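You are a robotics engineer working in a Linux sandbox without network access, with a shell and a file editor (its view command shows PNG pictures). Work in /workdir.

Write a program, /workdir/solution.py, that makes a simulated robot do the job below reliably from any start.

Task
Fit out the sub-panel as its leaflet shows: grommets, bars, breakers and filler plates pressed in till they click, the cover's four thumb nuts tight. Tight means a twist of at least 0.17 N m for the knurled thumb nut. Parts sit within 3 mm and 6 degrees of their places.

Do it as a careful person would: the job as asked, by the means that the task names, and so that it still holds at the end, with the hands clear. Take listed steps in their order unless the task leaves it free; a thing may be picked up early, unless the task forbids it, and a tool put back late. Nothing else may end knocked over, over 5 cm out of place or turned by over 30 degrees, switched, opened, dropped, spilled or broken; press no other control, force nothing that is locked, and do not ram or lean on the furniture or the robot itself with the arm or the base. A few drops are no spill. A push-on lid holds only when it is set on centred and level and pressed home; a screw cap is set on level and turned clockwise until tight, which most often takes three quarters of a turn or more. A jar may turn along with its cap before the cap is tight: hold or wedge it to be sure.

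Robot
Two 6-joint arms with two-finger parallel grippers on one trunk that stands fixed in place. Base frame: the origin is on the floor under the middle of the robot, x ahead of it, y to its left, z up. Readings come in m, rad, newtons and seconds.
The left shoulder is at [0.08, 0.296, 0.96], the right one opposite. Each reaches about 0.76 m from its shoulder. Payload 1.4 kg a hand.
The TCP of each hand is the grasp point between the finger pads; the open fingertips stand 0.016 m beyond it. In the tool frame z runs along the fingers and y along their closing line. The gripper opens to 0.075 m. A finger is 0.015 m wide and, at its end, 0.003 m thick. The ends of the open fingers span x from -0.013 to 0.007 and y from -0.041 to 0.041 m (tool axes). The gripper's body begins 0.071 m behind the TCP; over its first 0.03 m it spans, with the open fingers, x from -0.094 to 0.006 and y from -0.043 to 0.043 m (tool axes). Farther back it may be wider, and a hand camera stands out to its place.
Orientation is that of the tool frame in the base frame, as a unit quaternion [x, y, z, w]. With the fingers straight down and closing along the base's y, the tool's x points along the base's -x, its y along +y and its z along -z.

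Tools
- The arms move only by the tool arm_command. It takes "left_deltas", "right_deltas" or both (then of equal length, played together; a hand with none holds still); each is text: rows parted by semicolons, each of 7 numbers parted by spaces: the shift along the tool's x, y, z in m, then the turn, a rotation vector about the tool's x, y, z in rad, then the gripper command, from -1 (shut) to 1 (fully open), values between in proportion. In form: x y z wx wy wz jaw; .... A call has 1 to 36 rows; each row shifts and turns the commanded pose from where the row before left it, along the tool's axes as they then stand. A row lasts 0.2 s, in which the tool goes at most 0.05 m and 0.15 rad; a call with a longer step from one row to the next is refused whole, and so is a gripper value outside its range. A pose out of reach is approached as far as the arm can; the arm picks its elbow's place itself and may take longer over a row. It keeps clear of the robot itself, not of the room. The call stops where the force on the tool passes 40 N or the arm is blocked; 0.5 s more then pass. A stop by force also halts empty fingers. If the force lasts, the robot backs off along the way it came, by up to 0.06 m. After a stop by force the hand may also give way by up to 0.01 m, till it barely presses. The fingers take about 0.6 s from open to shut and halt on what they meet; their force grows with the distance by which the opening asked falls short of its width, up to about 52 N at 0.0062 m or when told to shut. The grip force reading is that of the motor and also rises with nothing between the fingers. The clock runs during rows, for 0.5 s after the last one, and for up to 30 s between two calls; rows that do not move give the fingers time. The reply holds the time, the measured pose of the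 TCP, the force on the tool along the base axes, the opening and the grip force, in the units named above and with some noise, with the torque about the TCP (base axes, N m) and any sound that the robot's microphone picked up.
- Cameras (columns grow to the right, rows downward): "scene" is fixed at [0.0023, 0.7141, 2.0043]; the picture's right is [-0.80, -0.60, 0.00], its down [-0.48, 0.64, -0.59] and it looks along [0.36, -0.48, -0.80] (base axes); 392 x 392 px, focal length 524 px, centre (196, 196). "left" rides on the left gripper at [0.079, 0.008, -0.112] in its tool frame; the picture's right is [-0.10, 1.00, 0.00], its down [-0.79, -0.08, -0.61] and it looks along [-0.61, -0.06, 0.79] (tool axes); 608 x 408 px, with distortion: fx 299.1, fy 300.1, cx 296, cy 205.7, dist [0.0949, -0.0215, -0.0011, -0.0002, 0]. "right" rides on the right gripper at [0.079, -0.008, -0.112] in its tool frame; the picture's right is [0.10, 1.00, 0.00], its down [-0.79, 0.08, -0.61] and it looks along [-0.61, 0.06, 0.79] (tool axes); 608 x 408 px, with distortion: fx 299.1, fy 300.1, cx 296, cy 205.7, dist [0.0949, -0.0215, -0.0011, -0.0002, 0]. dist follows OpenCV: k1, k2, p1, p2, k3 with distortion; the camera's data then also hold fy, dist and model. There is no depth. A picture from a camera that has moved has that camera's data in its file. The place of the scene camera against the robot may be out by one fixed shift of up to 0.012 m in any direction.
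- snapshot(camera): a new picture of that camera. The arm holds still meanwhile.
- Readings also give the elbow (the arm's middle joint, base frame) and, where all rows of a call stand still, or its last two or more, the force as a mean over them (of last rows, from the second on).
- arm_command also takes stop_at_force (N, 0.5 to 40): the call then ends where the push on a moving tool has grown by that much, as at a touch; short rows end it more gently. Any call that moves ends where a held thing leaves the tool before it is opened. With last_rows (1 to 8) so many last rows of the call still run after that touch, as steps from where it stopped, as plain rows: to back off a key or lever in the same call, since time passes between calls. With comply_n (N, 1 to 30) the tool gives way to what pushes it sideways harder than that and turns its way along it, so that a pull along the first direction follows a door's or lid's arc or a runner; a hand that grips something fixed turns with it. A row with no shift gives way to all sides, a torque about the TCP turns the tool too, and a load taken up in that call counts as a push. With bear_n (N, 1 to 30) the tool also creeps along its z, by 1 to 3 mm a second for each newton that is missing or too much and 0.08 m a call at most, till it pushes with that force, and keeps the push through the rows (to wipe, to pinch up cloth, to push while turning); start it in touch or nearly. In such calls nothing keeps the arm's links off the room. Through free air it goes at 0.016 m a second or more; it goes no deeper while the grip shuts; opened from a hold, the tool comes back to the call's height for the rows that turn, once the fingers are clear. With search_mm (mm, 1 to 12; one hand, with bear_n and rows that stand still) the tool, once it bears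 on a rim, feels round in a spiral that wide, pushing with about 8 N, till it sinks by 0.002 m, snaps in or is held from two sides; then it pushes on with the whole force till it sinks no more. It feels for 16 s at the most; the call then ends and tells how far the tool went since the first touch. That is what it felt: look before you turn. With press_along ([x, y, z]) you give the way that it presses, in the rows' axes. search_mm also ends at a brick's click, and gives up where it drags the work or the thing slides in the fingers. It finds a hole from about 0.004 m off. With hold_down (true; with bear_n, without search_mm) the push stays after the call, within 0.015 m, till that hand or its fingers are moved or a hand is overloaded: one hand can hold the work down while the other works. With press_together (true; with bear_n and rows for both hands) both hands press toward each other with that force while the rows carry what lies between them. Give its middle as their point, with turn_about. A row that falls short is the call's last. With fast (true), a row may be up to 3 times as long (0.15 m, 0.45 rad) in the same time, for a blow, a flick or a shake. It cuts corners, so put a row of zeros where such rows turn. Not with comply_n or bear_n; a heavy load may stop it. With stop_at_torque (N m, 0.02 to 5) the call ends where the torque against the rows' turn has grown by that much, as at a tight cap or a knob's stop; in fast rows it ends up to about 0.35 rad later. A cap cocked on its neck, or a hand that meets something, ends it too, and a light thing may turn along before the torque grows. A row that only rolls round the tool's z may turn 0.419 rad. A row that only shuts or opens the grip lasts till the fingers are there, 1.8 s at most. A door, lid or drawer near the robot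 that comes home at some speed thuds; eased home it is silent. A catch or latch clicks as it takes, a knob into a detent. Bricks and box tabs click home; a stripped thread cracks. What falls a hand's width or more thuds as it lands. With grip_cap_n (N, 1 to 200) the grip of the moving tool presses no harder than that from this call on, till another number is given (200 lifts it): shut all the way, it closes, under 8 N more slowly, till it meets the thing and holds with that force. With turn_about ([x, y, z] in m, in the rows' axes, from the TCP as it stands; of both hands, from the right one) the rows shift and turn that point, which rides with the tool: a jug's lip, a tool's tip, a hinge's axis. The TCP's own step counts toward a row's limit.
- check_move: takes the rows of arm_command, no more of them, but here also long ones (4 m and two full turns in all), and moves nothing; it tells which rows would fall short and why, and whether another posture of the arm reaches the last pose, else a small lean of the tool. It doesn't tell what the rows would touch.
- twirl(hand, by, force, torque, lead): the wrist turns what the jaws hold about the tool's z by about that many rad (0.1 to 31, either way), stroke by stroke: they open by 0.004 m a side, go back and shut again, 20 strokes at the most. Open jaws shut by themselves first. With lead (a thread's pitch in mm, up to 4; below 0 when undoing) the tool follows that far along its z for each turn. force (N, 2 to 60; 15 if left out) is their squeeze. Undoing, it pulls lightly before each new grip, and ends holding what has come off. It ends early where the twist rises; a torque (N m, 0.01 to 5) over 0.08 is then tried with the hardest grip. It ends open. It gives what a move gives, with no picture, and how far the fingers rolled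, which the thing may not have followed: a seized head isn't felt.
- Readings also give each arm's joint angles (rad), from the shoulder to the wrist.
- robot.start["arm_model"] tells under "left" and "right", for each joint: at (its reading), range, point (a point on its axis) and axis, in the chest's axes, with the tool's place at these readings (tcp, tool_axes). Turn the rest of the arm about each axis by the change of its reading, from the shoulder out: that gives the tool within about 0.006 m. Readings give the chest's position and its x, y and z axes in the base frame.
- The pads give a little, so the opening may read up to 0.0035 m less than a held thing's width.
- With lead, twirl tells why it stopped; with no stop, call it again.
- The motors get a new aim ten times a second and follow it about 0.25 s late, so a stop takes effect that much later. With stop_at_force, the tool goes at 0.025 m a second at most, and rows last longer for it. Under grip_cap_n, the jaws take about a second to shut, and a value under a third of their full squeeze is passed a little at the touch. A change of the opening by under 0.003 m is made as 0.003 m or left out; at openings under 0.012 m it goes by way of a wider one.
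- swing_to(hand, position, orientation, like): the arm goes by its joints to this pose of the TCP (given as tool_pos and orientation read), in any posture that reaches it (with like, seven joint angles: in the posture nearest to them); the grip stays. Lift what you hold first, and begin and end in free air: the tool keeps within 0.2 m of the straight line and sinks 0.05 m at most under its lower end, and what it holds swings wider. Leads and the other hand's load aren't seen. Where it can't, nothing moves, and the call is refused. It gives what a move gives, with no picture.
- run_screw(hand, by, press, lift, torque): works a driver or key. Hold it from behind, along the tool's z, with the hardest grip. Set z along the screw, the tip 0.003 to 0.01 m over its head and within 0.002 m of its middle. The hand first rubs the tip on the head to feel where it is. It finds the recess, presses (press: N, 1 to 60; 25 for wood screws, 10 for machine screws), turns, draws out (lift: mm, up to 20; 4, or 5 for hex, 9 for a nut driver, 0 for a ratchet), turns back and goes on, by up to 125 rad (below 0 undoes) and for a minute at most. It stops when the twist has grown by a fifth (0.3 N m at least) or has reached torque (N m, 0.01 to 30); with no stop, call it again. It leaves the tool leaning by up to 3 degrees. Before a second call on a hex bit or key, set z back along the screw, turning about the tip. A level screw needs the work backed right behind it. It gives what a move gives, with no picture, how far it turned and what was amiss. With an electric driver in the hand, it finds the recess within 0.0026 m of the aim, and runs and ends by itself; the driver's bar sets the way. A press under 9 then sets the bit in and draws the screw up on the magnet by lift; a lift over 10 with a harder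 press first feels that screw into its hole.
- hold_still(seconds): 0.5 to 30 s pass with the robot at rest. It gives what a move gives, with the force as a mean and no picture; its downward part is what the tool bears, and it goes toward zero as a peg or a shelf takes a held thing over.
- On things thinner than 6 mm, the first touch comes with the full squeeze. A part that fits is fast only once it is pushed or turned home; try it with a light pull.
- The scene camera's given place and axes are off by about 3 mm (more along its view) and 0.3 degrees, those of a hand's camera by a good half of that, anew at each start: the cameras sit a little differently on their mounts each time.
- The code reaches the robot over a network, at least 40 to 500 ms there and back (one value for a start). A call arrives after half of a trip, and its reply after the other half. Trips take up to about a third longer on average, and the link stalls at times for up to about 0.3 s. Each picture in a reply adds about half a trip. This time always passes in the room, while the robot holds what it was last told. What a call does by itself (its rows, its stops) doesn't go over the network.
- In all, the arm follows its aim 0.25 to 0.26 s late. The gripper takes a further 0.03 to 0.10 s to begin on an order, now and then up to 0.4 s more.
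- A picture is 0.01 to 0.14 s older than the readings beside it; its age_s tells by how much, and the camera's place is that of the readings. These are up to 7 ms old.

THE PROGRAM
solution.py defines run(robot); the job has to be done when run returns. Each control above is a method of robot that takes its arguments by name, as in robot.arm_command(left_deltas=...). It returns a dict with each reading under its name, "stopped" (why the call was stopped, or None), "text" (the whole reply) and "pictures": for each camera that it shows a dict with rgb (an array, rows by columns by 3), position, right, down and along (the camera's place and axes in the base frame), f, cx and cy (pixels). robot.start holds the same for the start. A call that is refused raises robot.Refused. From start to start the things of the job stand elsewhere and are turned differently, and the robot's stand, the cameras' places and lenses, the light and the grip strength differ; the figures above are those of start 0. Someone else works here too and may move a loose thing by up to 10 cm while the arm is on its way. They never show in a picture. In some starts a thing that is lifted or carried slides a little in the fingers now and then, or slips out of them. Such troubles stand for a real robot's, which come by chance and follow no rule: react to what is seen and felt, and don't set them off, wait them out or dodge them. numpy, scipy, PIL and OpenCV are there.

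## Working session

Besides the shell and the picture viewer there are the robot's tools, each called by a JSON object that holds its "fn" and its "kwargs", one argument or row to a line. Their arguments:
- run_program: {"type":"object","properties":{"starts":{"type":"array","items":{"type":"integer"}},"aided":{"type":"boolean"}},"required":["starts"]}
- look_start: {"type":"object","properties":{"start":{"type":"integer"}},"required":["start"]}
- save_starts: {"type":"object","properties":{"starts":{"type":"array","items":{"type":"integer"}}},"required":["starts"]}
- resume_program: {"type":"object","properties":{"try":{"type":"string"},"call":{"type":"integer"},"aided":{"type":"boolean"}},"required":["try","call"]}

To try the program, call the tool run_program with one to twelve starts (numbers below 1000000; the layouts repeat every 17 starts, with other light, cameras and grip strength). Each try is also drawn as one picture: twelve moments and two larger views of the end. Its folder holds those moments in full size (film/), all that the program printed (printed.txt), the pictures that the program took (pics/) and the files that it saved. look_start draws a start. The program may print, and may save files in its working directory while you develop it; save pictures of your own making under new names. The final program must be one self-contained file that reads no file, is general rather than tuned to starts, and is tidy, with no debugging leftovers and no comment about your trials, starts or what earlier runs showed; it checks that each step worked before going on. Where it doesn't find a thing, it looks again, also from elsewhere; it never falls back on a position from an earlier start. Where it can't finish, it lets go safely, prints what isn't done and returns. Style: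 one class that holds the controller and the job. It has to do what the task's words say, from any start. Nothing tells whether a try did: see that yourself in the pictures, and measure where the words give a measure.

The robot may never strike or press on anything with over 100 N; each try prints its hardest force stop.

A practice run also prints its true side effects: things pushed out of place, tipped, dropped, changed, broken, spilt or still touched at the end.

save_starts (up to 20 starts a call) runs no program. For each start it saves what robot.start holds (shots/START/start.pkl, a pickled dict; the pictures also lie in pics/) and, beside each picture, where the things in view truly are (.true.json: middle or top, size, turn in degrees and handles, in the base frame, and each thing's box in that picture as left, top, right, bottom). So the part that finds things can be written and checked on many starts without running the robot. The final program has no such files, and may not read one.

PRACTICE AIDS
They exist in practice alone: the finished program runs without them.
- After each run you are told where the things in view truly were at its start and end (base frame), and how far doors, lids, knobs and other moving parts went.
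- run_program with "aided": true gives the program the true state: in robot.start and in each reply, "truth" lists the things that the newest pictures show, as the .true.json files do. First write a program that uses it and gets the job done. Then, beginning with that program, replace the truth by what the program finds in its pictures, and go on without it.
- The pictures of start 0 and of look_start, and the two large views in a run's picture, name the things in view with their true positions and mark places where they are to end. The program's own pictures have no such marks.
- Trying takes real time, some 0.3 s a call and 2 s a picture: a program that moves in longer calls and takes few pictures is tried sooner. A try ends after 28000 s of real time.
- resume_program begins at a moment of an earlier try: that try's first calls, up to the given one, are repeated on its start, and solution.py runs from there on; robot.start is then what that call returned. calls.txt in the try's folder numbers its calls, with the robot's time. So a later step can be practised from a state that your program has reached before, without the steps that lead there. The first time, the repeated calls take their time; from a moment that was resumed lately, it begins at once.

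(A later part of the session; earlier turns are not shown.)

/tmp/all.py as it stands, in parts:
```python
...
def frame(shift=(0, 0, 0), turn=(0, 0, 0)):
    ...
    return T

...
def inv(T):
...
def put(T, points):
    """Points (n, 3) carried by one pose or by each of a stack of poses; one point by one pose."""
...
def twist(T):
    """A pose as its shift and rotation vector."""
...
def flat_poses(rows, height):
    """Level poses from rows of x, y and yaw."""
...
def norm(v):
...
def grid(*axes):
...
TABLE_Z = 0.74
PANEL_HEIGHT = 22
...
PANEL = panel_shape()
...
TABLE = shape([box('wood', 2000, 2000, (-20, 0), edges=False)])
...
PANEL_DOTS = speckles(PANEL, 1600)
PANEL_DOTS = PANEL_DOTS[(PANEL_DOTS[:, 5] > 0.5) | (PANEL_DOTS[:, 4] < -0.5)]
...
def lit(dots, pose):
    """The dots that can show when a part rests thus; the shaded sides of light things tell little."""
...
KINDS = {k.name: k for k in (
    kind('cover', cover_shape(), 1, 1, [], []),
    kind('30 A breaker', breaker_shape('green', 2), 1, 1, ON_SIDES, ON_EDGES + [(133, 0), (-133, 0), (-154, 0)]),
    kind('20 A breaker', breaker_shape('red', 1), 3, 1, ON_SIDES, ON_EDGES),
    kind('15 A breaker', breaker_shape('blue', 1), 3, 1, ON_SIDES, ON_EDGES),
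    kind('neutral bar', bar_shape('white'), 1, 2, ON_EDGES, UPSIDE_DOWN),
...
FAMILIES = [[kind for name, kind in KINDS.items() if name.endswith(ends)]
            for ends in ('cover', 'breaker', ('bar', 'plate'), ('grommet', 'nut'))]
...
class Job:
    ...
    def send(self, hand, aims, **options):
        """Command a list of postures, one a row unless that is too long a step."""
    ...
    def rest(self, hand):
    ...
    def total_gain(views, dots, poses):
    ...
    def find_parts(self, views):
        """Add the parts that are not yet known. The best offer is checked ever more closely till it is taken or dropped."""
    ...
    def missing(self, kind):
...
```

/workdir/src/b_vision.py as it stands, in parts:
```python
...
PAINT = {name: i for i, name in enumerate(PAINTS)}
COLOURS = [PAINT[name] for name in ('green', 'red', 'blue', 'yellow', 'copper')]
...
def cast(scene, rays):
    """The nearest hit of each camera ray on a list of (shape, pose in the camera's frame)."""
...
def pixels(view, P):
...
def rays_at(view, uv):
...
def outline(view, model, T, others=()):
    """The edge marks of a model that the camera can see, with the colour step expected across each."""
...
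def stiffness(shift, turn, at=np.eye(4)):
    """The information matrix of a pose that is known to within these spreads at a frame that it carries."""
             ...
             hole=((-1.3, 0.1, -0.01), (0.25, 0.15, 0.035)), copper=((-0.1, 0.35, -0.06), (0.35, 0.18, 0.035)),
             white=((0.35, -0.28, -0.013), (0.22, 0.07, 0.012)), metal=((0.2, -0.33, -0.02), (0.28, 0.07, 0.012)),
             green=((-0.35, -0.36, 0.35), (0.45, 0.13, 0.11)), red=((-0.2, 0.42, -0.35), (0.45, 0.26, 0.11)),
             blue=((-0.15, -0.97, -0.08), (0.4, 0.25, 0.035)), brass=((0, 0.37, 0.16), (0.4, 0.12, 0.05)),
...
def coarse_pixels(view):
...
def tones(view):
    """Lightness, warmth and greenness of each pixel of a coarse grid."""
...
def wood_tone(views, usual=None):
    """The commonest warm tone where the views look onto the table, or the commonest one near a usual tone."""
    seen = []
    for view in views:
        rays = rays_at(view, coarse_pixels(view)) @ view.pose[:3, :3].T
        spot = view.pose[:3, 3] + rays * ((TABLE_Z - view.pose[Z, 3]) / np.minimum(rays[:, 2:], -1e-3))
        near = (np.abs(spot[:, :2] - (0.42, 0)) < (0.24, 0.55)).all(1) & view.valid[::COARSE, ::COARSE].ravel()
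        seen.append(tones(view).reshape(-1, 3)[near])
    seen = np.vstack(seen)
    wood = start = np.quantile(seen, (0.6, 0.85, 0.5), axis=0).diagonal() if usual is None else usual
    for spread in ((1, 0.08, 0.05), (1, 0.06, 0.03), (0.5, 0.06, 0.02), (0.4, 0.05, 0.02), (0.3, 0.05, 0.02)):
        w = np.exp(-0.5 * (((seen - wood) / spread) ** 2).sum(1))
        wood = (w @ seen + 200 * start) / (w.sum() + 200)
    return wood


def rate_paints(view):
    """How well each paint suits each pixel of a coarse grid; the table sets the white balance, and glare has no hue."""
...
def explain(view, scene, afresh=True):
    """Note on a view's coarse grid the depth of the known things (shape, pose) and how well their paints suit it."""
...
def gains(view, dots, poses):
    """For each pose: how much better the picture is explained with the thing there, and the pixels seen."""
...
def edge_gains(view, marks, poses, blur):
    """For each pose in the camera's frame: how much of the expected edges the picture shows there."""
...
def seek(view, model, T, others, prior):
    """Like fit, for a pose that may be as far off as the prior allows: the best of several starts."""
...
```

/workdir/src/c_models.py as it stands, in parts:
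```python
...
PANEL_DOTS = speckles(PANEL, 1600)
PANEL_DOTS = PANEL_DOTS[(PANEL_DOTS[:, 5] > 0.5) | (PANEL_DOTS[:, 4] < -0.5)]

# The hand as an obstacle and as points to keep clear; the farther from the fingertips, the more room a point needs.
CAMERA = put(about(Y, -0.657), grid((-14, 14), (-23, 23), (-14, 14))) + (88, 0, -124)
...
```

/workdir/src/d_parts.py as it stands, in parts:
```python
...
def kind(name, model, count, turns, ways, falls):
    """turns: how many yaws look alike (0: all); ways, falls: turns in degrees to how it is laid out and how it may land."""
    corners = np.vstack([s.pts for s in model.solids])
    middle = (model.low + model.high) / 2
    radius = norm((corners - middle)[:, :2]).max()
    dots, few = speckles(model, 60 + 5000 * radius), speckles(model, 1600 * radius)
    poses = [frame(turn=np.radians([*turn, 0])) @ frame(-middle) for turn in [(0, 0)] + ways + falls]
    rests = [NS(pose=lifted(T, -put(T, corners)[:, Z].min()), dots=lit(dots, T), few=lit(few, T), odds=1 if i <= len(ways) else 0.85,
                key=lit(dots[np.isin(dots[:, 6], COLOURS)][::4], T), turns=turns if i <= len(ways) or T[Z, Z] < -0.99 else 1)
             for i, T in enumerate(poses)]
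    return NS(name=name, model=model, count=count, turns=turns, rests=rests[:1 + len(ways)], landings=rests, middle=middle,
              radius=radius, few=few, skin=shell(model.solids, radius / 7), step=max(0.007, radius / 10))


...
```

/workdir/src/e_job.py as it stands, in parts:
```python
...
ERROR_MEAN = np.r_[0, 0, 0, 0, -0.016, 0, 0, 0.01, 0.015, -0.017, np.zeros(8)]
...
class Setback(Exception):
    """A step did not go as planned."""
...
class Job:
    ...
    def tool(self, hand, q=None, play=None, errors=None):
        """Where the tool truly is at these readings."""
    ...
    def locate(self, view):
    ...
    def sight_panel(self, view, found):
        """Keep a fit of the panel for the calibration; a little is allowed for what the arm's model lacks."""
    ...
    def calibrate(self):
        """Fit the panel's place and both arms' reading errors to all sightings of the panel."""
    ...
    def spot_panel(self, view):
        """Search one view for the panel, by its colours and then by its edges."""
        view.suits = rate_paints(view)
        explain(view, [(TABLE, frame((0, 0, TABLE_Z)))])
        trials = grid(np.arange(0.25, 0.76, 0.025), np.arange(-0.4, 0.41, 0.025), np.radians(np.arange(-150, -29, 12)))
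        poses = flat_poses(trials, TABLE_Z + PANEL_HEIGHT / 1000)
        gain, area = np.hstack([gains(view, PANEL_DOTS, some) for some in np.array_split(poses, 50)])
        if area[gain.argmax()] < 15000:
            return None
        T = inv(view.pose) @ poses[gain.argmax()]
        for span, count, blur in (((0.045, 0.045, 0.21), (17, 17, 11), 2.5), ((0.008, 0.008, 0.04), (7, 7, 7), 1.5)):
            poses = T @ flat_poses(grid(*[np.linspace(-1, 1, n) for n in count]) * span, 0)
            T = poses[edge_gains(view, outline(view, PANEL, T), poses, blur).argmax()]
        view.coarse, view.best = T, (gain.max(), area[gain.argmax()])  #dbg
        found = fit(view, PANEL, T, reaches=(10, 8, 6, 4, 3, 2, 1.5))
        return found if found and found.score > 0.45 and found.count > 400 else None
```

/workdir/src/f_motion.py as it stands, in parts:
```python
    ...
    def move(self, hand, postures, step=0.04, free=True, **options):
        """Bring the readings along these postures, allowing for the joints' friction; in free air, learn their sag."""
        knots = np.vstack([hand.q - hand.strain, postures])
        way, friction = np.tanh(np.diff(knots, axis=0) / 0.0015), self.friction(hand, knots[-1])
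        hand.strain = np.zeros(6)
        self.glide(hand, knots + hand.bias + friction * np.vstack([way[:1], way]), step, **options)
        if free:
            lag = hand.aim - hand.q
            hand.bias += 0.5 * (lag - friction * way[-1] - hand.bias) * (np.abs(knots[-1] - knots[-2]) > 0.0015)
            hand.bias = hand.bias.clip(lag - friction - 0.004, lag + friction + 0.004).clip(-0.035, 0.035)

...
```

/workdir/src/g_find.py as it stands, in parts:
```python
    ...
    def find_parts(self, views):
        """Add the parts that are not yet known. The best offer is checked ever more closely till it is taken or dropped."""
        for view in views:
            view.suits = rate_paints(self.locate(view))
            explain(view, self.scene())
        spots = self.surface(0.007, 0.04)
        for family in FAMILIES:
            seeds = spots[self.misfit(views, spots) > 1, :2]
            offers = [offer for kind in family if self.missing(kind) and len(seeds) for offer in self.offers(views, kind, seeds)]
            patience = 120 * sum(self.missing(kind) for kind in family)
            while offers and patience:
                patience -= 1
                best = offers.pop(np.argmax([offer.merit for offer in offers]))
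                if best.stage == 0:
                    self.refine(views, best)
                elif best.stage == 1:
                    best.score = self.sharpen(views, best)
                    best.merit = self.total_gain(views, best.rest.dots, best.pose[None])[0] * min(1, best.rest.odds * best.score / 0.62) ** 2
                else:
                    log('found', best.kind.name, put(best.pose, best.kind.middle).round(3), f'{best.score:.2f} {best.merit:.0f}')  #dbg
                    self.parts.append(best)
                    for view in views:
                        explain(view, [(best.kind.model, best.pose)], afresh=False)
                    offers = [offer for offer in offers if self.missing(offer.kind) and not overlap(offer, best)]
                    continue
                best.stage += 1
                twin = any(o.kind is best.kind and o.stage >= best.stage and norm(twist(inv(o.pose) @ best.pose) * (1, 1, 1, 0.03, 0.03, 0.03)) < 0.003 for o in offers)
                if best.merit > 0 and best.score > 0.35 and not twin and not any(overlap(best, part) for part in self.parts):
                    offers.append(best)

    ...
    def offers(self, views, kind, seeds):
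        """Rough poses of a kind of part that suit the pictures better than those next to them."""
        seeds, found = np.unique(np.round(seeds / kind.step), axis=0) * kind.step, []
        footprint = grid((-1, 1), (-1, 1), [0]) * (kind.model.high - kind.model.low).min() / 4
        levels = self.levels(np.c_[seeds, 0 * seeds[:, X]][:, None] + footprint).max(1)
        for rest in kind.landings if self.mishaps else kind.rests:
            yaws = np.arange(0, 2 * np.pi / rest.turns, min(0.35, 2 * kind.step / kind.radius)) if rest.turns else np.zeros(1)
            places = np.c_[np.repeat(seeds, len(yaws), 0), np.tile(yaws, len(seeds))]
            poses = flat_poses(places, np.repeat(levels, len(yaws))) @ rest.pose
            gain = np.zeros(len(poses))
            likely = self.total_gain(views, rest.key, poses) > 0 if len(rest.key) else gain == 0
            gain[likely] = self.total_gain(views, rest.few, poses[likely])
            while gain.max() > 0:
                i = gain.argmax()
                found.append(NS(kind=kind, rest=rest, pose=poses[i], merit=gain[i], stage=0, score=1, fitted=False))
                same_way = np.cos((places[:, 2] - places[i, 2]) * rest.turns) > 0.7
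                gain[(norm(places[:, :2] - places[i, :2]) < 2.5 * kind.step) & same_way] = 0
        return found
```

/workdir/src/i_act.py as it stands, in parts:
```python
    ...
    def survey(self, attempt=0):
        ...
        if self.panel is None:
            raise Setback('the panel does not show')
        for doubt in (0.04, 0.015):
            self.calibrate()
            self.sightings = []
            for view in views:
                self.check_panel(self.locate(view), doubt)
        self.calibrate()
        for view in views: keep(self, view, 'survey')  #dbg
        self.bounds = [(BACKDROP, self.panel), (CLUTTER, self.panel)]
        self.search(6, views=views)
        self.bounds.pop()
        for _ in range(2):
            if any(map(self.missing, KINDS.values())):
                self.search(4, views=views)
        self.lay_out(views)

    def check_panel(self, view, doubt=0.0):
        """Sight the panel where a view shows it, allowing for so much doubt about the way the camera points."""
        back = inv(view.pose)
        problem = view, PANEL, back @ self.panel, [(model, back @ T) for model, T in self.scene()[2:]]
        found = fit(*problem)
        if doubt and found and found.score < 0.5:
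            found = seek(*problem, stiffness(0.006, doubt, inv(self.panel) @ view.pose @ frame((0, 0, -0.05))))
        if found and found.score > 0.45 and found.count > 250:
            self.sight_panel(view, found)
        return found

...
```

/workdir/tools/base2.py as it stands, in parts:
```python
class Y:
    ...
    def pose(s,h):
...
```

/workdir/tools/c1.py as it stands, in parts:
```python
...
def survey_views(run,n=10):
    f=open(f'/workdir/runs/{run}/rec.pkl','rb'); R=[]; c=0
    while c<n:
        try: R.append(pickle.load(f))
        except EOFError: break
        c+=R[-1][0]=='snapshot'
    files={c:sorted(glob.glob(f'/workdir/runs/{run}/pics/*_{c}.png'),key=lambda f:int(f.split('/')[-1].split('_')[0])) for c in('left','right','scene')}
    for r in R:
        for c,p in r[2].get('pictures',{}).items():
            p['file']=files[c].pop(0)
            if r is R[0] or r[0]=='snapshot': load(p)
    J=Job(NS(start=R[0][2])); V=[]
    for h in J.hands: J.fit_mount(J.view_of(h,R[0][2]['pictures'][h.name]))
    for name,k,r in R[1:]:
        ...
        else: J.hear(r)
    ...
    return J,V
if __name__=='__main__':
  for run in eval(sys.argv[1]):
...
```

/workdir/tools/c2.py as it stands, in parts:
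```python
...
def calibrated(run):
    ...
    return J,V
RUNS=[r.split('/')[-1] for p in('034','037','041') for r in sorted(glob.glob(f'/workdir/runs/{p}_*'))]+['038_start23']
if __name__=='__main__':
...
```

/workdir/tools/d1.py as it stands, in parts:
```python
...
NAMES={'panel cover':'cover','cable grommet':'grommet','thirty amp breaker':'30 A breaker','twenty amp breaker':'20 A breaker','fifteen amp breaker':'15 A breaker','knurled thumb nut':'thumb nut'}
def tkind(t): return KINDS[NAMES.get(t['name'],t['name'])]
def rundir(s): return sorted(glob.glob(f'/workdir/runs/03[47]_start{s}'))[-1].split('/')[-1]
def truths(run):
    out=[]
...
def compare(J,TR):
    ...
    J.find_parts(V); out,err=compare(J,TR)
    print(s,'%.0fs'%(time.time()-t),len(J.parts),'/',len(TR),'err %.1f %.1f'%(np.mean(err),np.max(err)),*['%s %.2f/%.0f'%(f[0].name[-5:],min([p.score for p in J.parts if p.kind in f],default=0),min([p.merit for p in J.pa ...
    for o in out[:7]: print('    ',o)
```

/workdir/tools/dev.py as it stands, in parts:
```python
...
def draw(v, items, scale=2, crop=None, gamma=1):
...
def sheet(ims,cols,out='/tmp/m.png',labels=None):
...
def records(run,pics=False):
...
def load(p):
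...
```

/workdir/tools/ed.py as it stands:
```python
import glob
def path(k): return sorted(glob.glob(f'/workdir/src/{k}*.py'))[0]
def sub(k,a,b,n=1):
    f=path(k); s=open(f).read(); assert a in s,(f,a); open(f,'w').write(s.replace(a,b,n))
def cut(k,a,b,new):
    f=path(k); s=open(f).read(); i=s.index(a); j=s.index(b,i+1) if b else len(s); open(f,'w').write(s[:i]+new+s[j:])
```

```bash
cd /workdir/tools; cat > /tmp/e.py <<'E'
from ed import *
sub('b','((1, 0.08, 0.05), (1, 0.06, 0.03), (0.5, 0.06, 0.02), (0.4, 0.05, 0.02), (0.3, 0.05, 0.02))','((1, 0.08, 0.012), (1, 0.06, 0.012), (0.5, 0.06, 0.012), (0.4, 0.05, 0.012), (0.3, 0.05, 0.012))')
E
PYTHONPATH=. python3 /tmp/e.py
cat > c8.py <<'E'
from c2 import *
out=[]
for run in RUNS[int(sys.argv[1])::2]:
    J,V=calibrated(run)
    for h in J.hands:
        S={k:[] for k in('steel','black','copper','green','board')}; sp=''
        for v in V:
            if v.hand is not h: continue
            b=inv(v.pose); r=rays_at(v,coarse_pixels(v)); hit=cast([(PANEL,b@J.panel)],r); t=tones(v).reshape(-1,3)-wood_tone([v],h.wood)
            for k in S: S[k].append(t[(hit.paint==PAINT[k])&v.valid[::2,::2].ravel()])
            T=v.pose.copy(); v.pose=Job(NS(start=J.robot.start)).tool(h,v.q,v.play,ERROR_MEAN)@h.mount; f=J.spot_panel(v); n=len(outline(v,PANEL,inv(T)@J.panel).idx)
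            sp+=' %4d'%n+('%s%.2f'%('+' if norm((T@f.T-J.panel)[:3,3])<0.01 else 'X',f.score) if f else '-    ')
        print(run[9:],h.wood[1:].round(2),*[np.median(np.vstack(S[k]),0).round(2)[1:] for k in('steel','copper')],sp,flush=True)
E
./par c8.py 0 1 | sort -k2
```

```text
28 [ 0.62 -0.01] [-0.33 -0.02] [ 0.39 -0.09]  1249+0.58 1357+0.60  513-     1511-      645+0.53
29 [0.25 0.02] [-0.26 -0.01] [ 0.25 -0.08]   907+0.62  652-      148-     1475+0.65  611-    
23 [0.25 0.05] [-0.4  -0.03] [ 0.33 -0.07]  1310-     1311-      196-     1042-     1172+0.62
23 [0.25 0.05] [-0.4  -0.03] [ 0.33 -0.08]  1311-     1290-      199-     1030-     1166+0.62
19 [0.27 0.03] [-0.26 -0.02] [ 0.2  -0.09]   776+0.55  546-      102-     1404+0.57  788+0.56
30 [0.28 0.03] [-0.31 -0.02] [ 0.29 -0.09]  1096+0.64  891-      214-     1546-      663+0.60
19 [0.28 0.03] [-0.35 -0.02] [ 0.3  -0.05]   851+0.64 1713+0.63  879-     1161-      943+0.63
32 [0.3  0.03] [-0.28 -0.02] [ 0.36 -0.09]  1332+0.60 1122-      178-     1158-      971+0.59
33 [0.3  0.03] [-0.3  -0.02] [ 0.39 -0.09]  1278+0.62 1098+0.66  192-     1219-      960+0.60
40 [0.3  0.03] [-0.36 -0.02] [ 0.32 -0.09]  1306-     1340+0.56  188-     1032-     1144+0.53
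22 [0.31 0.03] [-0.38 -0.02] [ 0.28 -0.06]   428-     1498+0.65 1092-     1397+0.69  707+0.68
47 [0.31 0.05] [-0.35 -0.03] [ 0.1 -0. ]  1156-     1714+0.67  737-     1259-      896-    
22 [0.32 0.03] [-0.3  -0.02] [ 0.22 -0.08]   665-      631-      167-     1394+0.61  506-    
17 [0.32 0.03] [-0.34 -0.02] [ 0.35 -0.08]   249-     1384+0.61 1399+0.62 1515-      162-    
29 [0.32 0.04] [-0.36 -0.02] [ 0.3  -0.07]   994-     1570-      546-     1040-      990-    
18 [0.33 0.01] [-0.35 -0.02] [ 0.32 -0.07]   513+0.62 1395+0.65 1127+0.68 1491+0.67  329-    
40 [0.33 0.03] [-0.29 -0.02] [ 0.43 -0.08]  1137+0.60  827-      124-     1137-     1120+0.62
23 [0.33 0.03] [-0.33 -0.02] [ 0.42 -0.09]  1107+0.58  828+0.62  117-     1117-     1064+0.55
23 [0.33 0.03] [-0.33 -0.02] [ 0.42 -0.09]  1128+0.59  777-      117-     1139-     1068+0.55
48 [0.33 0.04] [-0.4  -0.03] [ 0.21 -0.04]  1417+0.69 1309-      178-      587-     1361+0.69
36 [0.33 0.05] [-0.3  -0.02] [ 0.23 -0.1 ]   760-      522-      103-     1392+0.64  824+0.60
21 [0.34 0.01] [-0.26 -0.01] [ 0.3  -0.09]   965-     1061-      389-     1571-      361-    
45 [0.34 0.02] [-0.29 -0.02] [ 0.37 -0.09]  1275+0.56 1352+0.60  505-     1520-      668+0.53
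30 [0.34 0.03] [-0.36 -0.03] [ 0.21 -0.03]  1123-     1704+0.54  719-     1257-      871-    
18 [0.35 0.02] [-0.26 -0.01] [ 0.22 -0.08]   814-      965-      384-     1501+0.66  288-    
33 [0.35 0.02] [-0.35 -0.03] [ 0.15 -0.04]  1266-     1011+0.70  145-     1190-     1062+0.61
24 [0.35 0.04] [-0.25 -0.02] [ 0.23 -0.09]   692-     1055+0.65  436-     1510+0.66  131-    
26 [0.35 0.04] [-0.28 -0.02] [ 0.28 -0.09]   993+0.57 1105+0.62  414-     1586+0.64  361-    
45 [0.36 0.01] [-0.36 -0.02] [ 0.3  -0.09]  1156+0.63 1218+0.61  466-     1712+0.62  548+0.53
31 [0.36 0.02] [-0.4  -0.03] [ 0.22 -0.03]  1496+0.65 1303-      160-      578-     1415+0.65
43 [0.36 0.03] [-0.38 -0.03] [ 0.26 -0.07]  1042+0.63 1507-      725-     1526+0.61  361-    
48 [0.36 0.04] [-0.34 -0.02] [ 0.29 -0.1 ]   618-      220-        0-      859-     1342-    
35 [0.37 0.02] [-0.31 -0.02] [ 0.22 -0.09]   820-      992-      368-     1516+0.67  214-    
47 [0.37 0.03] [-0.3  -0.02] [ 0.3  -0.09]  1081+0.65  837-      232-     1583-      729+0.63
37 [0.37 0.04] [-0.3  -0.02] [ 0.19 -0.1 ]   595-      250-       12-     1152-     1100-    
39 [0.37 0.05] [-0.21 -0.03] [ 0.22 -0.1 ]   681-      629-      155-     1376+0.62  505-    
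43 [0.37 0.05] [-0.31 -0.02] [ 0.35 -0.1 ]  1012+0.63 1100+0.67  438-     1589+0.67  361-    
35 [0.38 0.03] [-0.37 -0.02] [ 0.28 -0.07]   461-     1410+0.68 1198+0.68 1491+0.69  331-    
36 [0.38 0.03] [-0.38 -0.03] [ 0.12 -0.02]   874X0.48 1723+0.62  913-     1161-      945+0.64
42 [0.38 0.04] [-0.3  -0.02] [ 0.31 -0.09]  1201+0.64 1091+0.67  329-     1549-      755-    
37 [0.38 0.05] [-0.37 -0.03] [ 0.19 -0.02]   846-     1725+0.65  727-      928-     1069-    
31 [0.39 0.02] [-0.34 -0.02] [ 0.28 -0.08]   590-      202-        0-      808-     1324+0.65
20 [0.39 0.03] [-0.32 -0.02] [ 0.17 -0.09]   586-      265-        8-     1163-     1134+0.65
39 [0.39 0.03] [-0.34 -0.02] [-0.15 -0.  ]   393-     1493+0.63 1082+0.69 1371-      604-    
28 [0.39 0.03] [-0.38 -0.03] [ 0.22 -0.06]  1201+0.58 1248+0.56  478-     1694-      594+0.49
27 [0.39 0.04] [-0.25 -0.02] [ 0.38 -0.08]  1173-     1118+0.66  359-     1608-      643+0.57
21 [0.4  0.02] [-0.32 -0.03] [-0.05  0.02]  1070X0.48 1514+0.64  686-     1504-      384-    
34 [0.4  0.02] [-0.35 -0.02] [ 0.29 -0.09]   266-     1384+0.65 1401+0.65 1505+0.64  184-    
25 [0.41 0.02] [-0.3  -0.02] [ 0.34 -0.1 ]  1153+0.57 1084+0.58  321-     1567-      734+0.54
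17 [0.41 0.02] [-0.31 -0.01] [ 0.29 -0.07]   748+0.62  879+0.68  377-     1433+0.67  204-    
20 [0.41 0.03] [-0.37 -0.03] [ 0.24 -0.02]   879+0.60 1716+0.59  709-      897-     1127-    
34 [0.41 0.04] [-0.29 -0.02] [ 0.25 -0.09]   721+0.61  852-      376-     1446+0.65  183-    
32 [0.42 0.02] [-0.37 -0.02] [ 0.2  -0.06]  1312-     1000-      139-     1192-     1038+0.62
24 [0.42 0.03] [-0.38 -0.02] [ 0.31 -0.08]   477-     1513+0.67 1135+0.68 1552+0.67  338-    
25 [0.44 0.04] [-0.41 -0.03] [ 0.27 -0.07]  1332+0.67 1525+0.66  412-     1403-      682+0.48
26 [0.45 0.03] [-0.42 -0.03] [ 0.28 -0.08]   961+0.69 1501-      754-     1529+0.66  315-    
42 [0.49 0.03] [-0.39 -0.03] [ 0.15 -0.06]  1366+0.57 1549+0.57  484-     1358-      741+0.52
27 [0.56 0.04] [-0.36 -0.03] [ 0.05 -0.03]  1267+0.58 1564+0.59  566-     1507-      645+0.56
```

```bash
cd /workdir/tools; cat > /tmp/e.py <<'E'
from ed import *
cut('e','''        view.coarse, view.best''',None,'''        found = seek(view, PANEL, T, (), stiffness(0.008, 0.035))
        return found if found and found.score > 0.52 and found.count > 400 else None
''')
E
cp ../src/e_job.py /tmp/e_job.bak; PYTHONPATH=. python3 /tmp/e.py; tail -5 ../src/e_job.py; head -3 ../src/f_motion.py
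cat > c9.py <<'E'
from c2 import *
out=[]
for run in RUNS[int(sys.argv[1])::2]:
    J,V=calibrated(run); t=time.time(); sp=''
    for h in J.hands:
        for v in V:
            if v.hand is not h: continue
            T=v.pose.copy(); v.pose=J.tool(h,v.q,v.play,ERROR_MEAN)@h.mount; f=J.spot_panel(v); n=len(outline(v,PANEL,inv(T)@J.panel).idx)
            sp+=' '+('%s%.2f'%('+' if norm((T@f.T-J.panel)[:3,3])<0.01 else 'X',f.score) if f else '  -  ' if n>900 else '     ')
        sp+=' |'
    print(run[9:],sp,'%.0fs'%(time.time()-t),flush=True)
E
./par c9.py 0 1
```

```text
        for span, count, blur in (((0.045, 0.045, 0.21), (17, 17, 11), 2.5), ((0.008, 0.008, 0.04), (7, 7, 7), 1.5)):
            poses = T @ flat_poses(grid(*[np.linspace(-1, 1, n) for n in count]) * span, 0)
            T = poses[edge_gains(view, outline(view, PANEL, T), poses, blur).argmax()]
        found = seek(view, PANEL, T, (), stiffness(0.008, 0.035))
        return found if found and found.score > 0.52 and found.count > 400 else None

    # ------------------------------------------------------------ moving

17  +0.60 +0.67       +0.67       |       +0.60 +0.62   -         | 7s
19  +0.55             +0.57 +0.57 | +0.64 +0.63         -   +0.63 | 6s
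21    -     -           -         | +0.69 +0.64       +0.65       | 6s
23  +0.58 +0.61         -   +0.55 |   -     -           -   +0.62 | 7s
25  +0.57 +0.58         -   +0.54 | +0.67 +0.66         -         | 6s
27    -   +0.66         -   +0.58 | +0.58 +0.59         -   +0.55 | 6s
29  +0.62             +0.65       |   -     -           -     -   | 6s
31                          +0.65 | +0.65   -               +0.65 | 7s
33  +0.62 +0.66         -   +0.61 |   -   +0.69         -   +0.61 | 6s
36  +0.58             +0.64 +0.60 | +0.64 +0.62   -     -   +0.64 | 6s
34  +0.58             +0.65       |       +0.65 +0.65 +0.64       | 6s
40  +0.60               -   +0.62 |   -   +0.55         -   +0.52 | 6s
43  +0.63 +0.67       +0.67       | +0.63   -         +0.61       | 6s
47  +0.65               -   +0.63 |   -   +0.67         -         | 6s
23  +0.59               -   +0.55 |   -     -           -   +0.62 | 6s
18  +0.62   -         +0.66       | +0.61 +0.65 +0.68 +0.67       | 7s
20                      -   +0.64 | +0.59 +0.59               -   | 6s
22                    +0.61       |       +0.65   -   +0.69 +0.68 | 6s
24  X0.53   -           -         |       +0.67 +0.69 +0.68       | 6s
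26  +0.57 +0.62       +0.64       | +0.69   -         +0.67       | 7s
28  +0.58 +0.60         -   +0.53 | +0.58 +0.57         -         | 6s
30  +0.63               -   +0.59 |   -   +0.54         -         | 6s
32    -     -           -   +0.60 |   -     -           -   +0.62 | 6s
35  +0.63   -         +0.68       |       +0.68 +0.68 +0.69       | 7s
39                    +0.62       |       +0.63 +0.68   -         | 6s
37                      -     -   |       +0.65         -     -   | 6s
42  +0.64 +0.67         -         | +0.57 +0.57         -         | 6s
45  +0.57 +0.60         -   +0.53 | +0.63 +0.62       +0.62 +0.52 | 6s
48                            -   | +0.69   -               +0.69 | 6s
```

```bash
cd /workdir/tools; cat > c10.py <<'E'
from c2 import *
for run in eval(sys.argv[1]):
    J,V=calibrated(run)
    for i,v in enumerate(V):
        h=v.hand; true=inv(v.pose)@J.panel; v.pose=J.tool(h,v.q,v.play,ERROR_MEAN)@h.mount; n=len(outline(v,PANEL,true).idx)
        if n<900: continue
        v.suits = rate_paints(v); explain(v, [(TABLE, frame((0, 0, TABLE_Z)))])
        trials = grid(np.arange(0.25, 0.76, 0.025), np.arange(-0.4, 0.41, 0.025), np.radians(np.arange(-150, -29, 12)))
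        poses = flat_poses(trials, TABLE_Z + PANEL_HEIGHT / 1000)
        gain, area = np.hstack([gains(v, PANEL_DOTS, some) for some in np.array_split(poses, 50)])
        k=gain.argmax(); e=twist(inv(v.pose@true)@poses[k]); g,a=gains(v,PANEL_DOTS,(v.pose@true)[None]); 
        T=inv(v.pose)@poses[k]; uv=lambda T:pixels(v,put(T,outline(v,PANEL,true).pts)); s='%.0f'%norm(uv(T)-uv(true)).mean()
        for span, count, blur in (((0.045, 0.045, 0.21), (17, 17, 11), 2.5), ((0.008, 0.008, 0.04), (7, 7, 7), 1.5)):
            poses = T @ flat_poses(grid(*[np.linspace(-1, 1, n) for n in count]) * span, 0)
            T = poses[edge_gains(v, outline(v, PANEL, T), poses, blur).argmax()]; s+=' %.0f'%norm(uv(T)-uv(true)).mean()
        print(run[9:],i,(e*(1000,1000,1000,57,57,57)).round(),'gain %.0f/%.0f true %.0f/%.0f'%(gain[k]/1e3,area[k]/1e3,g[0]/1e3,a[0]/1e3),'px',s)
E
./par c10.py "['034_start21','037_start29','041_start37']" "['034_start24','037_start32']"
```

```text
21 0 [ 26.  -1.  -3.   1.   2. -22.] gain 62/30 true 59/31 px 30 18 18
21 1 [-67.  22.   0.   1.   1. -21.] gain 103/51 true 97/41 px 63 84 83
21 3 [-56. -33.   5.   1.   0. -45.] gain 90/55 true 91/50 px 69 66 68
21 5 [-51.  -5.  14.   1.   1.  10.] gain 77/35 true 69/31 px 39 18 18
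21 6 [-9. -8. 13.  1.  1. 10.] gain 123/53 true 132/51 px 20 4 6
21 8 [-14.  30.   9.   0.   2.  22.] gain 111/60 true 117/50 px 32 22 20
29 0 [ -2. -11.   2.  -0.  -0.  -6.] gain 53/28 true 54/26 px 8 1 1
29 3 [ 20.   5. -10.   1.   2.  -5.] gain 74/41 true 75/43 px 10 4 3
29 5 [-79.  -9.  11.   2.   0.  -1.] gain 84/40 true 80/31 px 59 57 55
29 6 [-30.  40.  11.   2.  -0.  23.] gain 163/67 true 200/67 px 48 25 22
29 8 [-110.   63.   13.    2.    0.   23.] gain 131/61 true 100/38 px 92 110 111
29 9 [191. -16.   8.   2.   1. -13.] gain 74/67 true 82/34 px 166 155 155
37 3 [ 10. -20.  32.   4.  -2. -33.] gain 115/44 true 56/17 px 57 34 34
37 4 [ -2.  10.  32.   4.  -2. -21.] gain 60/26 true 40/13 px 28 26 21
37 6 [-5. 12.  9.  2.  1. -1.] gain 170/72 true 213/72 px 13 4 4
37 8 [-34. 107.   9.   1.   1.  23.] gain 133/62 true 106/37 px 72 81 84
37 9 [144.  29.   6.   1.   1.  11.] gain 115/58 true 114/40 px 125 117 115
24 1 [ 12.  -2. -20.  -6.  -0.  -5.] gain 82/34 true 89/36 px 9 8 10
24 3 [ 38.  33. -42.  -5.   3.  -4.] gain 66/32 true 81/42 px 13 10 10
24 6 [-17.   7.  -8.  -4.   1.   1.] gain 145/50 true 161/52 px 8 4 4
24 7 [  5.  31. -10.  -4.   2.  13.] gain 145/54 true 138/43 px 24 3 3
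24 8 [ -3.   5. -20.  -5.  -0.   1.] gain 132/52 true 153/56 px 7 7 7
32 0 [ 25.  12.  14.   1.  -2. -23.] gain 99/46 true 97/44 px 37 15 13
32 1 [-72. -17.  10.   1.  -2. -23.] gain 124/59 true 127/44 px 51 50 51
32 3 [ 27.   3.   8.   0.  -2. -47.] gain 117/53 true 97/38 px 82 51 50
32 4 [24.  6.  9. -0. -2.  1.] gain 53/27 true 53/29 px 18 6 4
32 5 [-3. 34.  3.  1. -2. 36.] gain 107/45 true 113/42 px 49 40 42
32 6 [ -1. -40.  -1.   1.  -2.  48.] gain 117/43 true 112/38 px 72 52 50
32 8 [-80.  38.   6.   2.  -1.  24.] gain 112/54 true 110/42 px 66 51 55
32 9 [-7. 11.  8.  2. -1.  0.] gain 64/27 true 77/30 px 10 2 2
```

```bash
cd /workdir/tools; cat > c11.py <<'E'
from c2 import *
R=[]
for run in RUNS[int(sys.argv[1])::2][:10]:
    J,V=calibrated(run)
    for i,v in enumerate(V):
        h=v.hand; true=inv(v.pose)@J.panel; v.pose=J.tool(h,v.q,v.play,ERROR_MEAN)@h.mount; m=outline(v,PANEL,true)
        if len(m.idx)<900: continue
        v.suits = rate_paints(v); explain(v, [(TABLE, frame((0, 0, TABLE_Z)))]); wood=v.known.copy()
        trials = grid(np.arange(0.25, 0.76, 0.025), np.arange(-0.4, 0.41, 0.025), np.radians(np.arange(-150, -29, 12)))
        poses = flat_poses(trials, TABLE_Z + PANEL_HEIGHT / 1000); row=[]
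        for mix,c,steel,col in ((1,0,1,1),(0,-1,1,1),(0,-1,0.3,1),(0,-1.5,0.3,4),(0.3,-0.5,0.3,4),(1,0,0.2,6)):
            v.known=wood*mix+c; D=PANEL_DOTS.copy(); D[D[:,6]==PAINT['steel'],7]*=steel; D[np.isin(D[:,6],COLOURS),7]*=col
            gain, area = np.hstack([gains(v, D, some) for some in np.array_split(poses, 50)])
            e=twist(inv(v.pose@true)@poses[gain.argmax()]); row.append(np.abs(e[:2]).max()<0.04 and abs(e[5])<0.21)
        R.append(row)
print(len(R),np.mean(R,0).round(2))
E
./par c11.py 0 1
```

```text
56 [0.48 0.43 0.25 0.84 0.84 0.75]
52 [0.56 0.62 0.4  0.88 0.87 0.85]
```

```bash
cd /workdir/tools; sed -i 's/in ((1,0,1,1).*):$/in ((1,0,0.5,12),(1,0,0.5,25),(1,0,1,40),(0,-1.5,1,12),(0,-1.5,0.5,12),(0,-2,0.5,12),(0,-2,1,25),(0,-2.5,0.5,12)):/' c11.py; ./par c11.py 0 1
```

```text
56 [0.77 0.79 0.8  0.73 0.7  0.8  0.75 0.82]
52 [0.83 0.85 0.85 0.79 0.75 0.88 0.75 0.88]
```

```bash
cd /workdir/tools; cat > /tmp/e.py <<'E'
from ed import *
sub('c','''(PANEL_DOTS[:, 4] < -0.5)]
''','''(PANEL_DOTS[:, 4] < -0.5)]
PANEL_DOTS[np.isin(PANEL_DOTS[:, 6], COLOURS), 7] *= 40
''')
cut('e','        gain, area = np.hstack','        for span, count','''        gain = np.concatenate([gains(view, PANEL_DOTS, some)[0] for some in np.array_split(poses, 50)])
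        T = inv(view.pose) @ poses[gain.argmax()]
''')
E
PYTHONPATH=. python3 /tmp/e.py; ./par c9.py 0 1
```

```text
17  +0.60 +0.67       +0.67       |       +0.60 +0.62 +0.61       | 7s
19        +0.57       +0.57 +0.57 | +0.64 +0.63 +0.71 +0.67 +0.63 | 6s
21  +0.60 +0.60       +0.62       | +0.68 +0.64       +0.65       | 7s
23  +0.58 +0.61       +0.62 +0.55 | +0.63 +0.66       +0.68 +0.62 | 7s
25  +0.57 +0.58       +0.60 +0.54 | +0.67 +0.66         -         | 7s
27  +0.61 +0.66       +0.66 +0.58 | +0.58 +0.59         -   +0.55 | 7s
29  +0.62 +0.67       +0.65 +0.61 |   -   +0.58       +0.58 +0.53 | 6s
31  +0.64             +0.69 +0.65 | +0.65   -         +0.73 +0.65 | 6s
33  +0.62 +0.66       +0.69 +0.61 | +0.61 +0.69         -   +0.61 | 6s
36  +0.62 +0.64       +0.64 +0.60 | +0.64 +0.62 +0.71 +0.68 +0.64 | 6s
34        +0.66       +0.65       |         -   +0.65 +0.64       | 6s
40  +0.60 +0.65       +0.66 +0.62 | +0.53 +0.55       +0.57 +0.52 | 6s
43  +0.63 +0.67       +0.67       | +0.63 +0.59 +0.62 +0.61       | 6s
47  +0.65 +0.68       +0.67 +0.62 | +0.69 +0.67       +0.69 +0.63 | 7s
23  +0.59 +0.60       +0.62 +0.55 | +0.63 +0.66       +0.69 +0.62 | 6s
18        +0.63       +0.67       |       +0.65 +0.68 +0.67       | 6s
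20                    +0.64 +0.63 | +0.59 +0.59       +0.60 +0.60 | 7s
22  +0.61 +0.62       +0.61       |       +0.65 +0.66 +0.69 +0.68 | 6s
24        +0.65         -         |       +0.67 +0.69 +0.68       | 7s
26  +0.57 +0.62 +0.67 +0.64       | +0.69 +0.67       +0.67       | 7s
28  +0.58 +0.60 +0.64 +0.62 +0.53 | +0.58 +0.57       +0.58       | 7s
30  +0.64 +0.64       +0.65 +0.59 | +0.58 +0.54       +0.58       | 6s
32  +0.60 +0.66       +0.69 +0.60 | +0.63 +0.69       +0.70 +0.62 | 6s
35          -         +0.68       |       +0.68 +0.68 +0.69       | 6s
39        +0.58       +0.62       |       +0.63 +0.68 +0.68 +0.66 | 6s
37                      -     -   |       +0.65 +0.66   -   +0.63 | 6s
42  +0.64 +0.67       +0.67 +0.64 | +0.57 +0.57         -         | 6s
45  +0.57 +0.60 +0.64 +0.60 +0.53 | +0.62 +0.62 +0.67 +0.62 +0.52 | 6s
48  +0.60             +0.67 +0.59 | +0.69   -               +0.69 | 6s
```

```bash
cd /workdir/tools; cat > /tmp/e.py <<'E'
from ed import *
cut('i_act','''        for view in views:
            found = self.spot_panel(view)''','''        for view in views: keep''','''        self.survey_panel(views)
''')
sub('i_act','''    def check_panel(self''','''    def survey_panel(self, views):
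        """Find the panel in the first views and calibrate both arms on it."""
        spotted = [(view, found) for view in views if (found := self.spot_panel(view))]
        for view, found in sorted(spotted, key=lambda pair: pair[1].score):
            self.panel = view.pose @ found.T
            self.sight_panel(view, found)
        for doubt in (0.04, 0.015) if spotted else ():
            self.calibrate()
            self.sightings = []
            for view in views:
                self.check_panel(self.locate(view), doubt)
        if len({sighting.hand.name for sighting in self.sightings}) < 2:
            raise Setback('the panel does not show to both hands')
        self.calibrate()

    def check_panel(self''')
sub('i_act','if doubt and found and found.score < 0.5:','if doubt and found and found.score < 0.56:')
sub('i_act','if found and found.score > 0.45 and found.count > 250:','if found and found.score > (0.5 if doubt else 0.46) and found.count > 250:')
sub('f','''        if free:
            lag''','''        if norm(hand.force) > 18:
            self.send(hand, [hand.q + hand.bias / 2])
            raise Setback('the hand has met something')
        if free and norm(hand.force) < 11:
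            lag''')
cut('d1','def rundir','def truths','') if 0 else None
E
PYTHONPATH=. python3 /tmp/e.py
cat > d11.py <<'E'
# detector test over all surveys (16 views), with the current calibration code
from c1 import *
from d1 import compare,tkind,NAMES
RUNS=[r.split('/')[-1] for p in('034','037','041') for r in sorted(glob.glob(f'/workdir/runs/{p}_*'))]
def truths(run,n):
    out=[];c=0
    for name,k,r in records(run):
        c+=name=='snapshot'
        if c>n: break
        for t in r.get('truth',[]):
            if (t['name'] in NAMES or t['name'] in KINDS) and not any(o['name']==t['name'] and norm(np.subtract(o['centre'],t['centre']))<0.005 for o in out): out.append(t)
    return out
def data(run,n=16):
    J,V=survey_views(run,n); f=f'/workdir/data/cal4_{run}_{n}.pkl'
    for h in J.hands: h.wood=wood_tone([v for v in V[:10] if v.hand is h])
    if os.path.exists(f): J.panel,J.hands[0].errors,J.hands[1].errors,TR=pickle.load(open(f,'rb'))
    else:
        J.survey_panel(V[:10])
        for v in V[10:]:
            c=len(J.sightings); J.check_panel(J.locate(v))
            if len(J.sightings)>c: J.calibrate()
        TR=truths(run,n); pickle.dump((J.panel,J.hands[0].errors,J.hands[1].errors,TR),open(f,'wb'))
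    for v in V: J.locate(v)
    return J,V,TR
if __name__=='__main__':
  for run in eval(sys.argv[1]):
    J,V,TR=data(run); t=time.time()
    J.find_parts(V); out,err=compare(J,TR)
    print(run[9:],'%.0fs'%(time.time()-t),len(J.parts),'/',len(TR),'err %.1f %.1f'%(np.mean(err),np.max(err)),*['%.2f/%.0f'%(min([p.score for p in J.parts if p.kind in f],default=0),min([p.merit for p in J.parts if p.kind in f],default=0)) for f in FAMILIES],[k.name for k in KINDS.values() if J.missing(k)] or '',flush=True)
    for o in out[:5]: print('    ',o)
E
sed -i 's/timeout 560/timeout ${TO:-560}/g' par; TO=1500 ./par d11.py "RUNS[::2]" "RUNS[1::2]"
```

```text
17 35s 19 / 17 err 1.1 2.6 0.57/257117 0.57/12936 0.56/9651 0.73/1672 
19 18s 19 / 19 err 0.7 1.6 0.53/307980 0.58/11469 0.59/5288 0.65/1360 
21 11s 19 / 19 err 0.5 0.9 0.61/372799 0.56/3870 0.69/7819 0.72/1239 
23 31s 19 / 18 err 0.6 1.4 0.66/528508 0.57/9372 0.60/10536 0.69/2713 
25 32s 19 / 18 err 0.8 1.8 0.63/421154 0.59/21960 0.65/10250 0.64/1506 
27 14s 19 / 16 err 0.8 1.9 0.60/303404 0.54/15368 0.68/6076 0.65/2137 
29 24s 19 / 19 err 0.7 1.5 0.51/179647 0.59/11702 0.64/5829 0.70/1421 
31 25s 18 / 19 err 0.5 1.2 0.61/184897 0.64/22995 0.63/11421 0.72/2503 ['ground bar']
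     MISS ground bar [0.263, 0.281, 0.751] t0 -> none
33 14s 19 / 19 err 0.9 2.2 0.65/490926 0.59/9055 0.60/7403 0.58/994 
36 23s 19 / 16 err 0.7 1.4 0.58/335444 0.64/12185 0.58/13011 0.72/1914 
     MISS neutral bar [0.345, 0.133, 0.748] t90 -> neutral bar d=4 t0 dy0 sc 0.58
34 15s 19 / 18 err 0.9 2.1 0.62/357552 0.52/13095 0.65/7027 0.74/2017 
40 38s 19 / 17 err 0.6 1.6 0.54/281435 0.52/6569 0.61/8695 0.60/2108 
43 36s 18 / 18 err 0.6 1.2 0.59/389814 0.64/17675 0.59/9079 0.62/1699 ['grommet']
     MISS grommet [0.657, 0.049, 0.75] t0 -> none
47 17s 19 / 16 err 0.7 1.3 0.62/410964 0.52/20743 0.67/12847 0.76/1809 
18 15s 19 / 16 err 0.9 2.2 0.60/218587 0.61/20701 0.69/10371 0.70/1489 
20 16s 19 / 19 err 0.8 1.9 0.58/216057 0.61/19093 0.61/11324 0.71/2059 
22 16s 19 / 19 err 0.7 1.3 0.59/561638 0.53/15977 0.60/10435 0.59/1230 
24 38s 18 / 19 err 0.9 2.2 0.65/355838 0.42/6230 0.44/3067 0.73/1663 ['20 A breaker']
     MISS 20 A breaker [0.668, 0.048, 0.777] t0 -> none
     MISS filler plate [0.53, 0.381, 0.749] t0 -> filler plate d=6 t0 dy6 sc 0.44
26 18s 19 / 17 err 0.6 1.7 0.61/266632 0.60/14250 0.65/10995 0.69/2554 
28 28s 19 / 17 err 1.0 1.7 0.64/404859 0.56/5942 0.59/8929 0.64/2374 
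30 21s 19 / 17 err 1.0 1.8 0.54/190672 0.58/23191 0.59/10336 0.68/2035 
32 18s 19 / 16 err 0.7 2.3 0.54/277189 0.59/4210 0.64/6753 0.70/21 
35 15s 19 / 19 err 0.8 2.1 0.61/310002 0.65/21826 0.63/13521 0.73/1919 
39 15s 18 / 19 err 0.8 2.7 0.64/379098 0.57/19500 0.37/2267 0.62/1061 ['20 A breaker']
     MISS 15 A breaker [0.657, 0.317, 0.752] t90 -> none
     MISS 20 A breaker [0.378, 0.344, 0.752] t90 -> 15 A breaker d=1 t90 dy0 sc 0.64
37 25s 19 / 16 err 0.8 1.6 0.58/267823 0.58/10937 0.57/9373 0.71/1694 
42 18s 19 / 17 err 0.7 1.4 0.61/258224 0.65/11076 0.68/12583 0.68/1239 
45 20s 19 / 17 err 0.6 1.2 0.56/233615 0.57/7014 0.54/11062 0.68/1965 
48 23s 19 / 18 err 0.7 1.3 0.67/439552 0.59/20884 0.62/12878 0.72/1929 
```

```bash
cd /workdir/tools; cat > d12.py <<'E'
from d11 import *
ims=[]
for run,at in eval(sys.argv[1]):
    J,V,TR=data(run); P=np.array([*at,0.752]); k=0
    for i,v in sorted(enumerate(V),key=lambda iv:norm(iv[1].pose[:3,3]-P)):
        c=put(inv(v.pose),P); uv=pixels(v,c)
        if c[2]>0 and (np.abs(uv-v.size/2)<v.size/2+10).all() and k<6:
            k+=1; uv=uv.clip(70,v.size-70); ims.append(draw(v,[],2,(uv[0]-70,uv[1]-70,uv[0]+70,uv[1]+70)))
    ims+=[np.zeros((280,280,3),np.uint8)]*(6-k)
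sheet(ims,6)
E
python3 d12.py "[('037_start31',(0.263,0.281)),('037_start39',(0.378,0.344)),('037_start36',(0.345,0.133))]"
```

```text
(no output)
```

View /tmp/m.png

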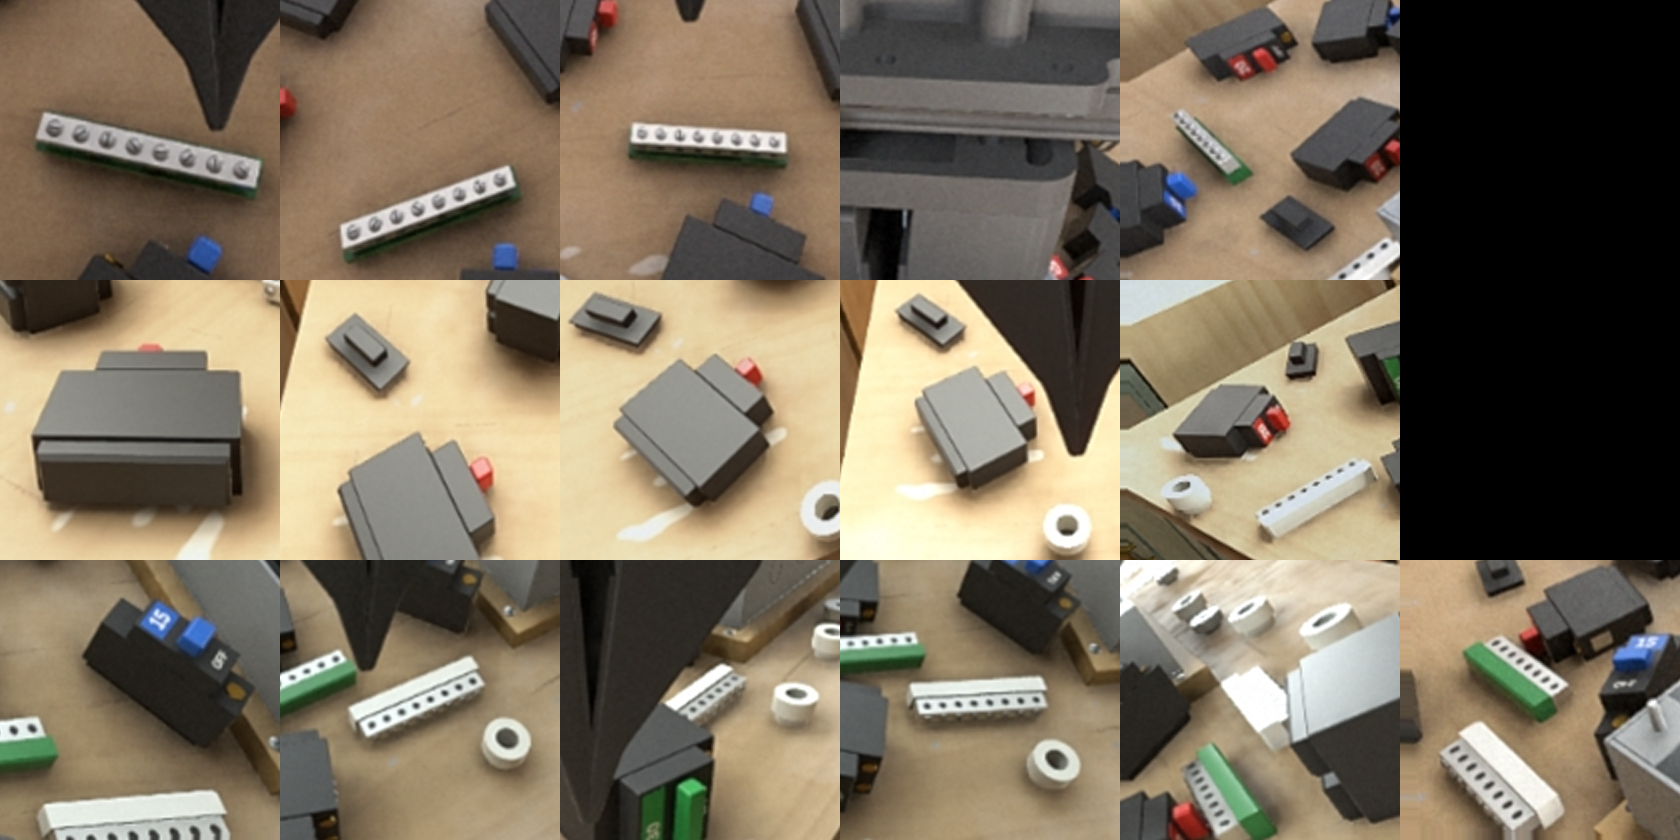

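```bash
cd /workdir/tools; cat > /tmp/e.py <<'E'
from ed import *
cut('g','''            gain = np.zeros(len(poses))
            likely''','''            while gain.max() > 0''','''            gain = self.total_gain(views, rest.few, poses)
''')
sub('d','''                key=lit(dots[np.isin(dots[:, 6], COLOURS)][::4], T), turns''','''                turns''')
sub('g','''                    best.merit = self.total_gain(views, best.rest.dots, best.pose[None])[0] * min(1, best.rest.odds * best.score / 0.62) ** 2
''','''                    gain = max(self.total_gain(views, best.rest.dots, best.pose[None])[0], 1000 * (best.score - 0.75))
                    best.merit = gain * min(1, best.rest.odds * best.score / 0.78) ** 2
''')
sub('g','best.score > 0.35 and not twin','best.score > 0.42 and not twin')
sub('b','white=((0.35, -0.28, -0.013), (0.22, 0.07, 0.012))','white=((0.42, -0.28, -0.013), (0.3, 0.07, 0.012))')
sub('b','green=((-0.35, -0.36, 0.35), (0.45, 0.13, 0.11))','green=((-0.45, -0.33, 0.33), (0.5, 0.14, 0.12))')
E
PYTHONPATH=. python3 /tmp/e.py; TO=1500 ./par d11.py "RUNS[::2]" "RUNS[1::2]"
```

```text
Still running in the background as job /tmp/bash_jobs.1000/9ca794debf16 (pid 13907).
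```

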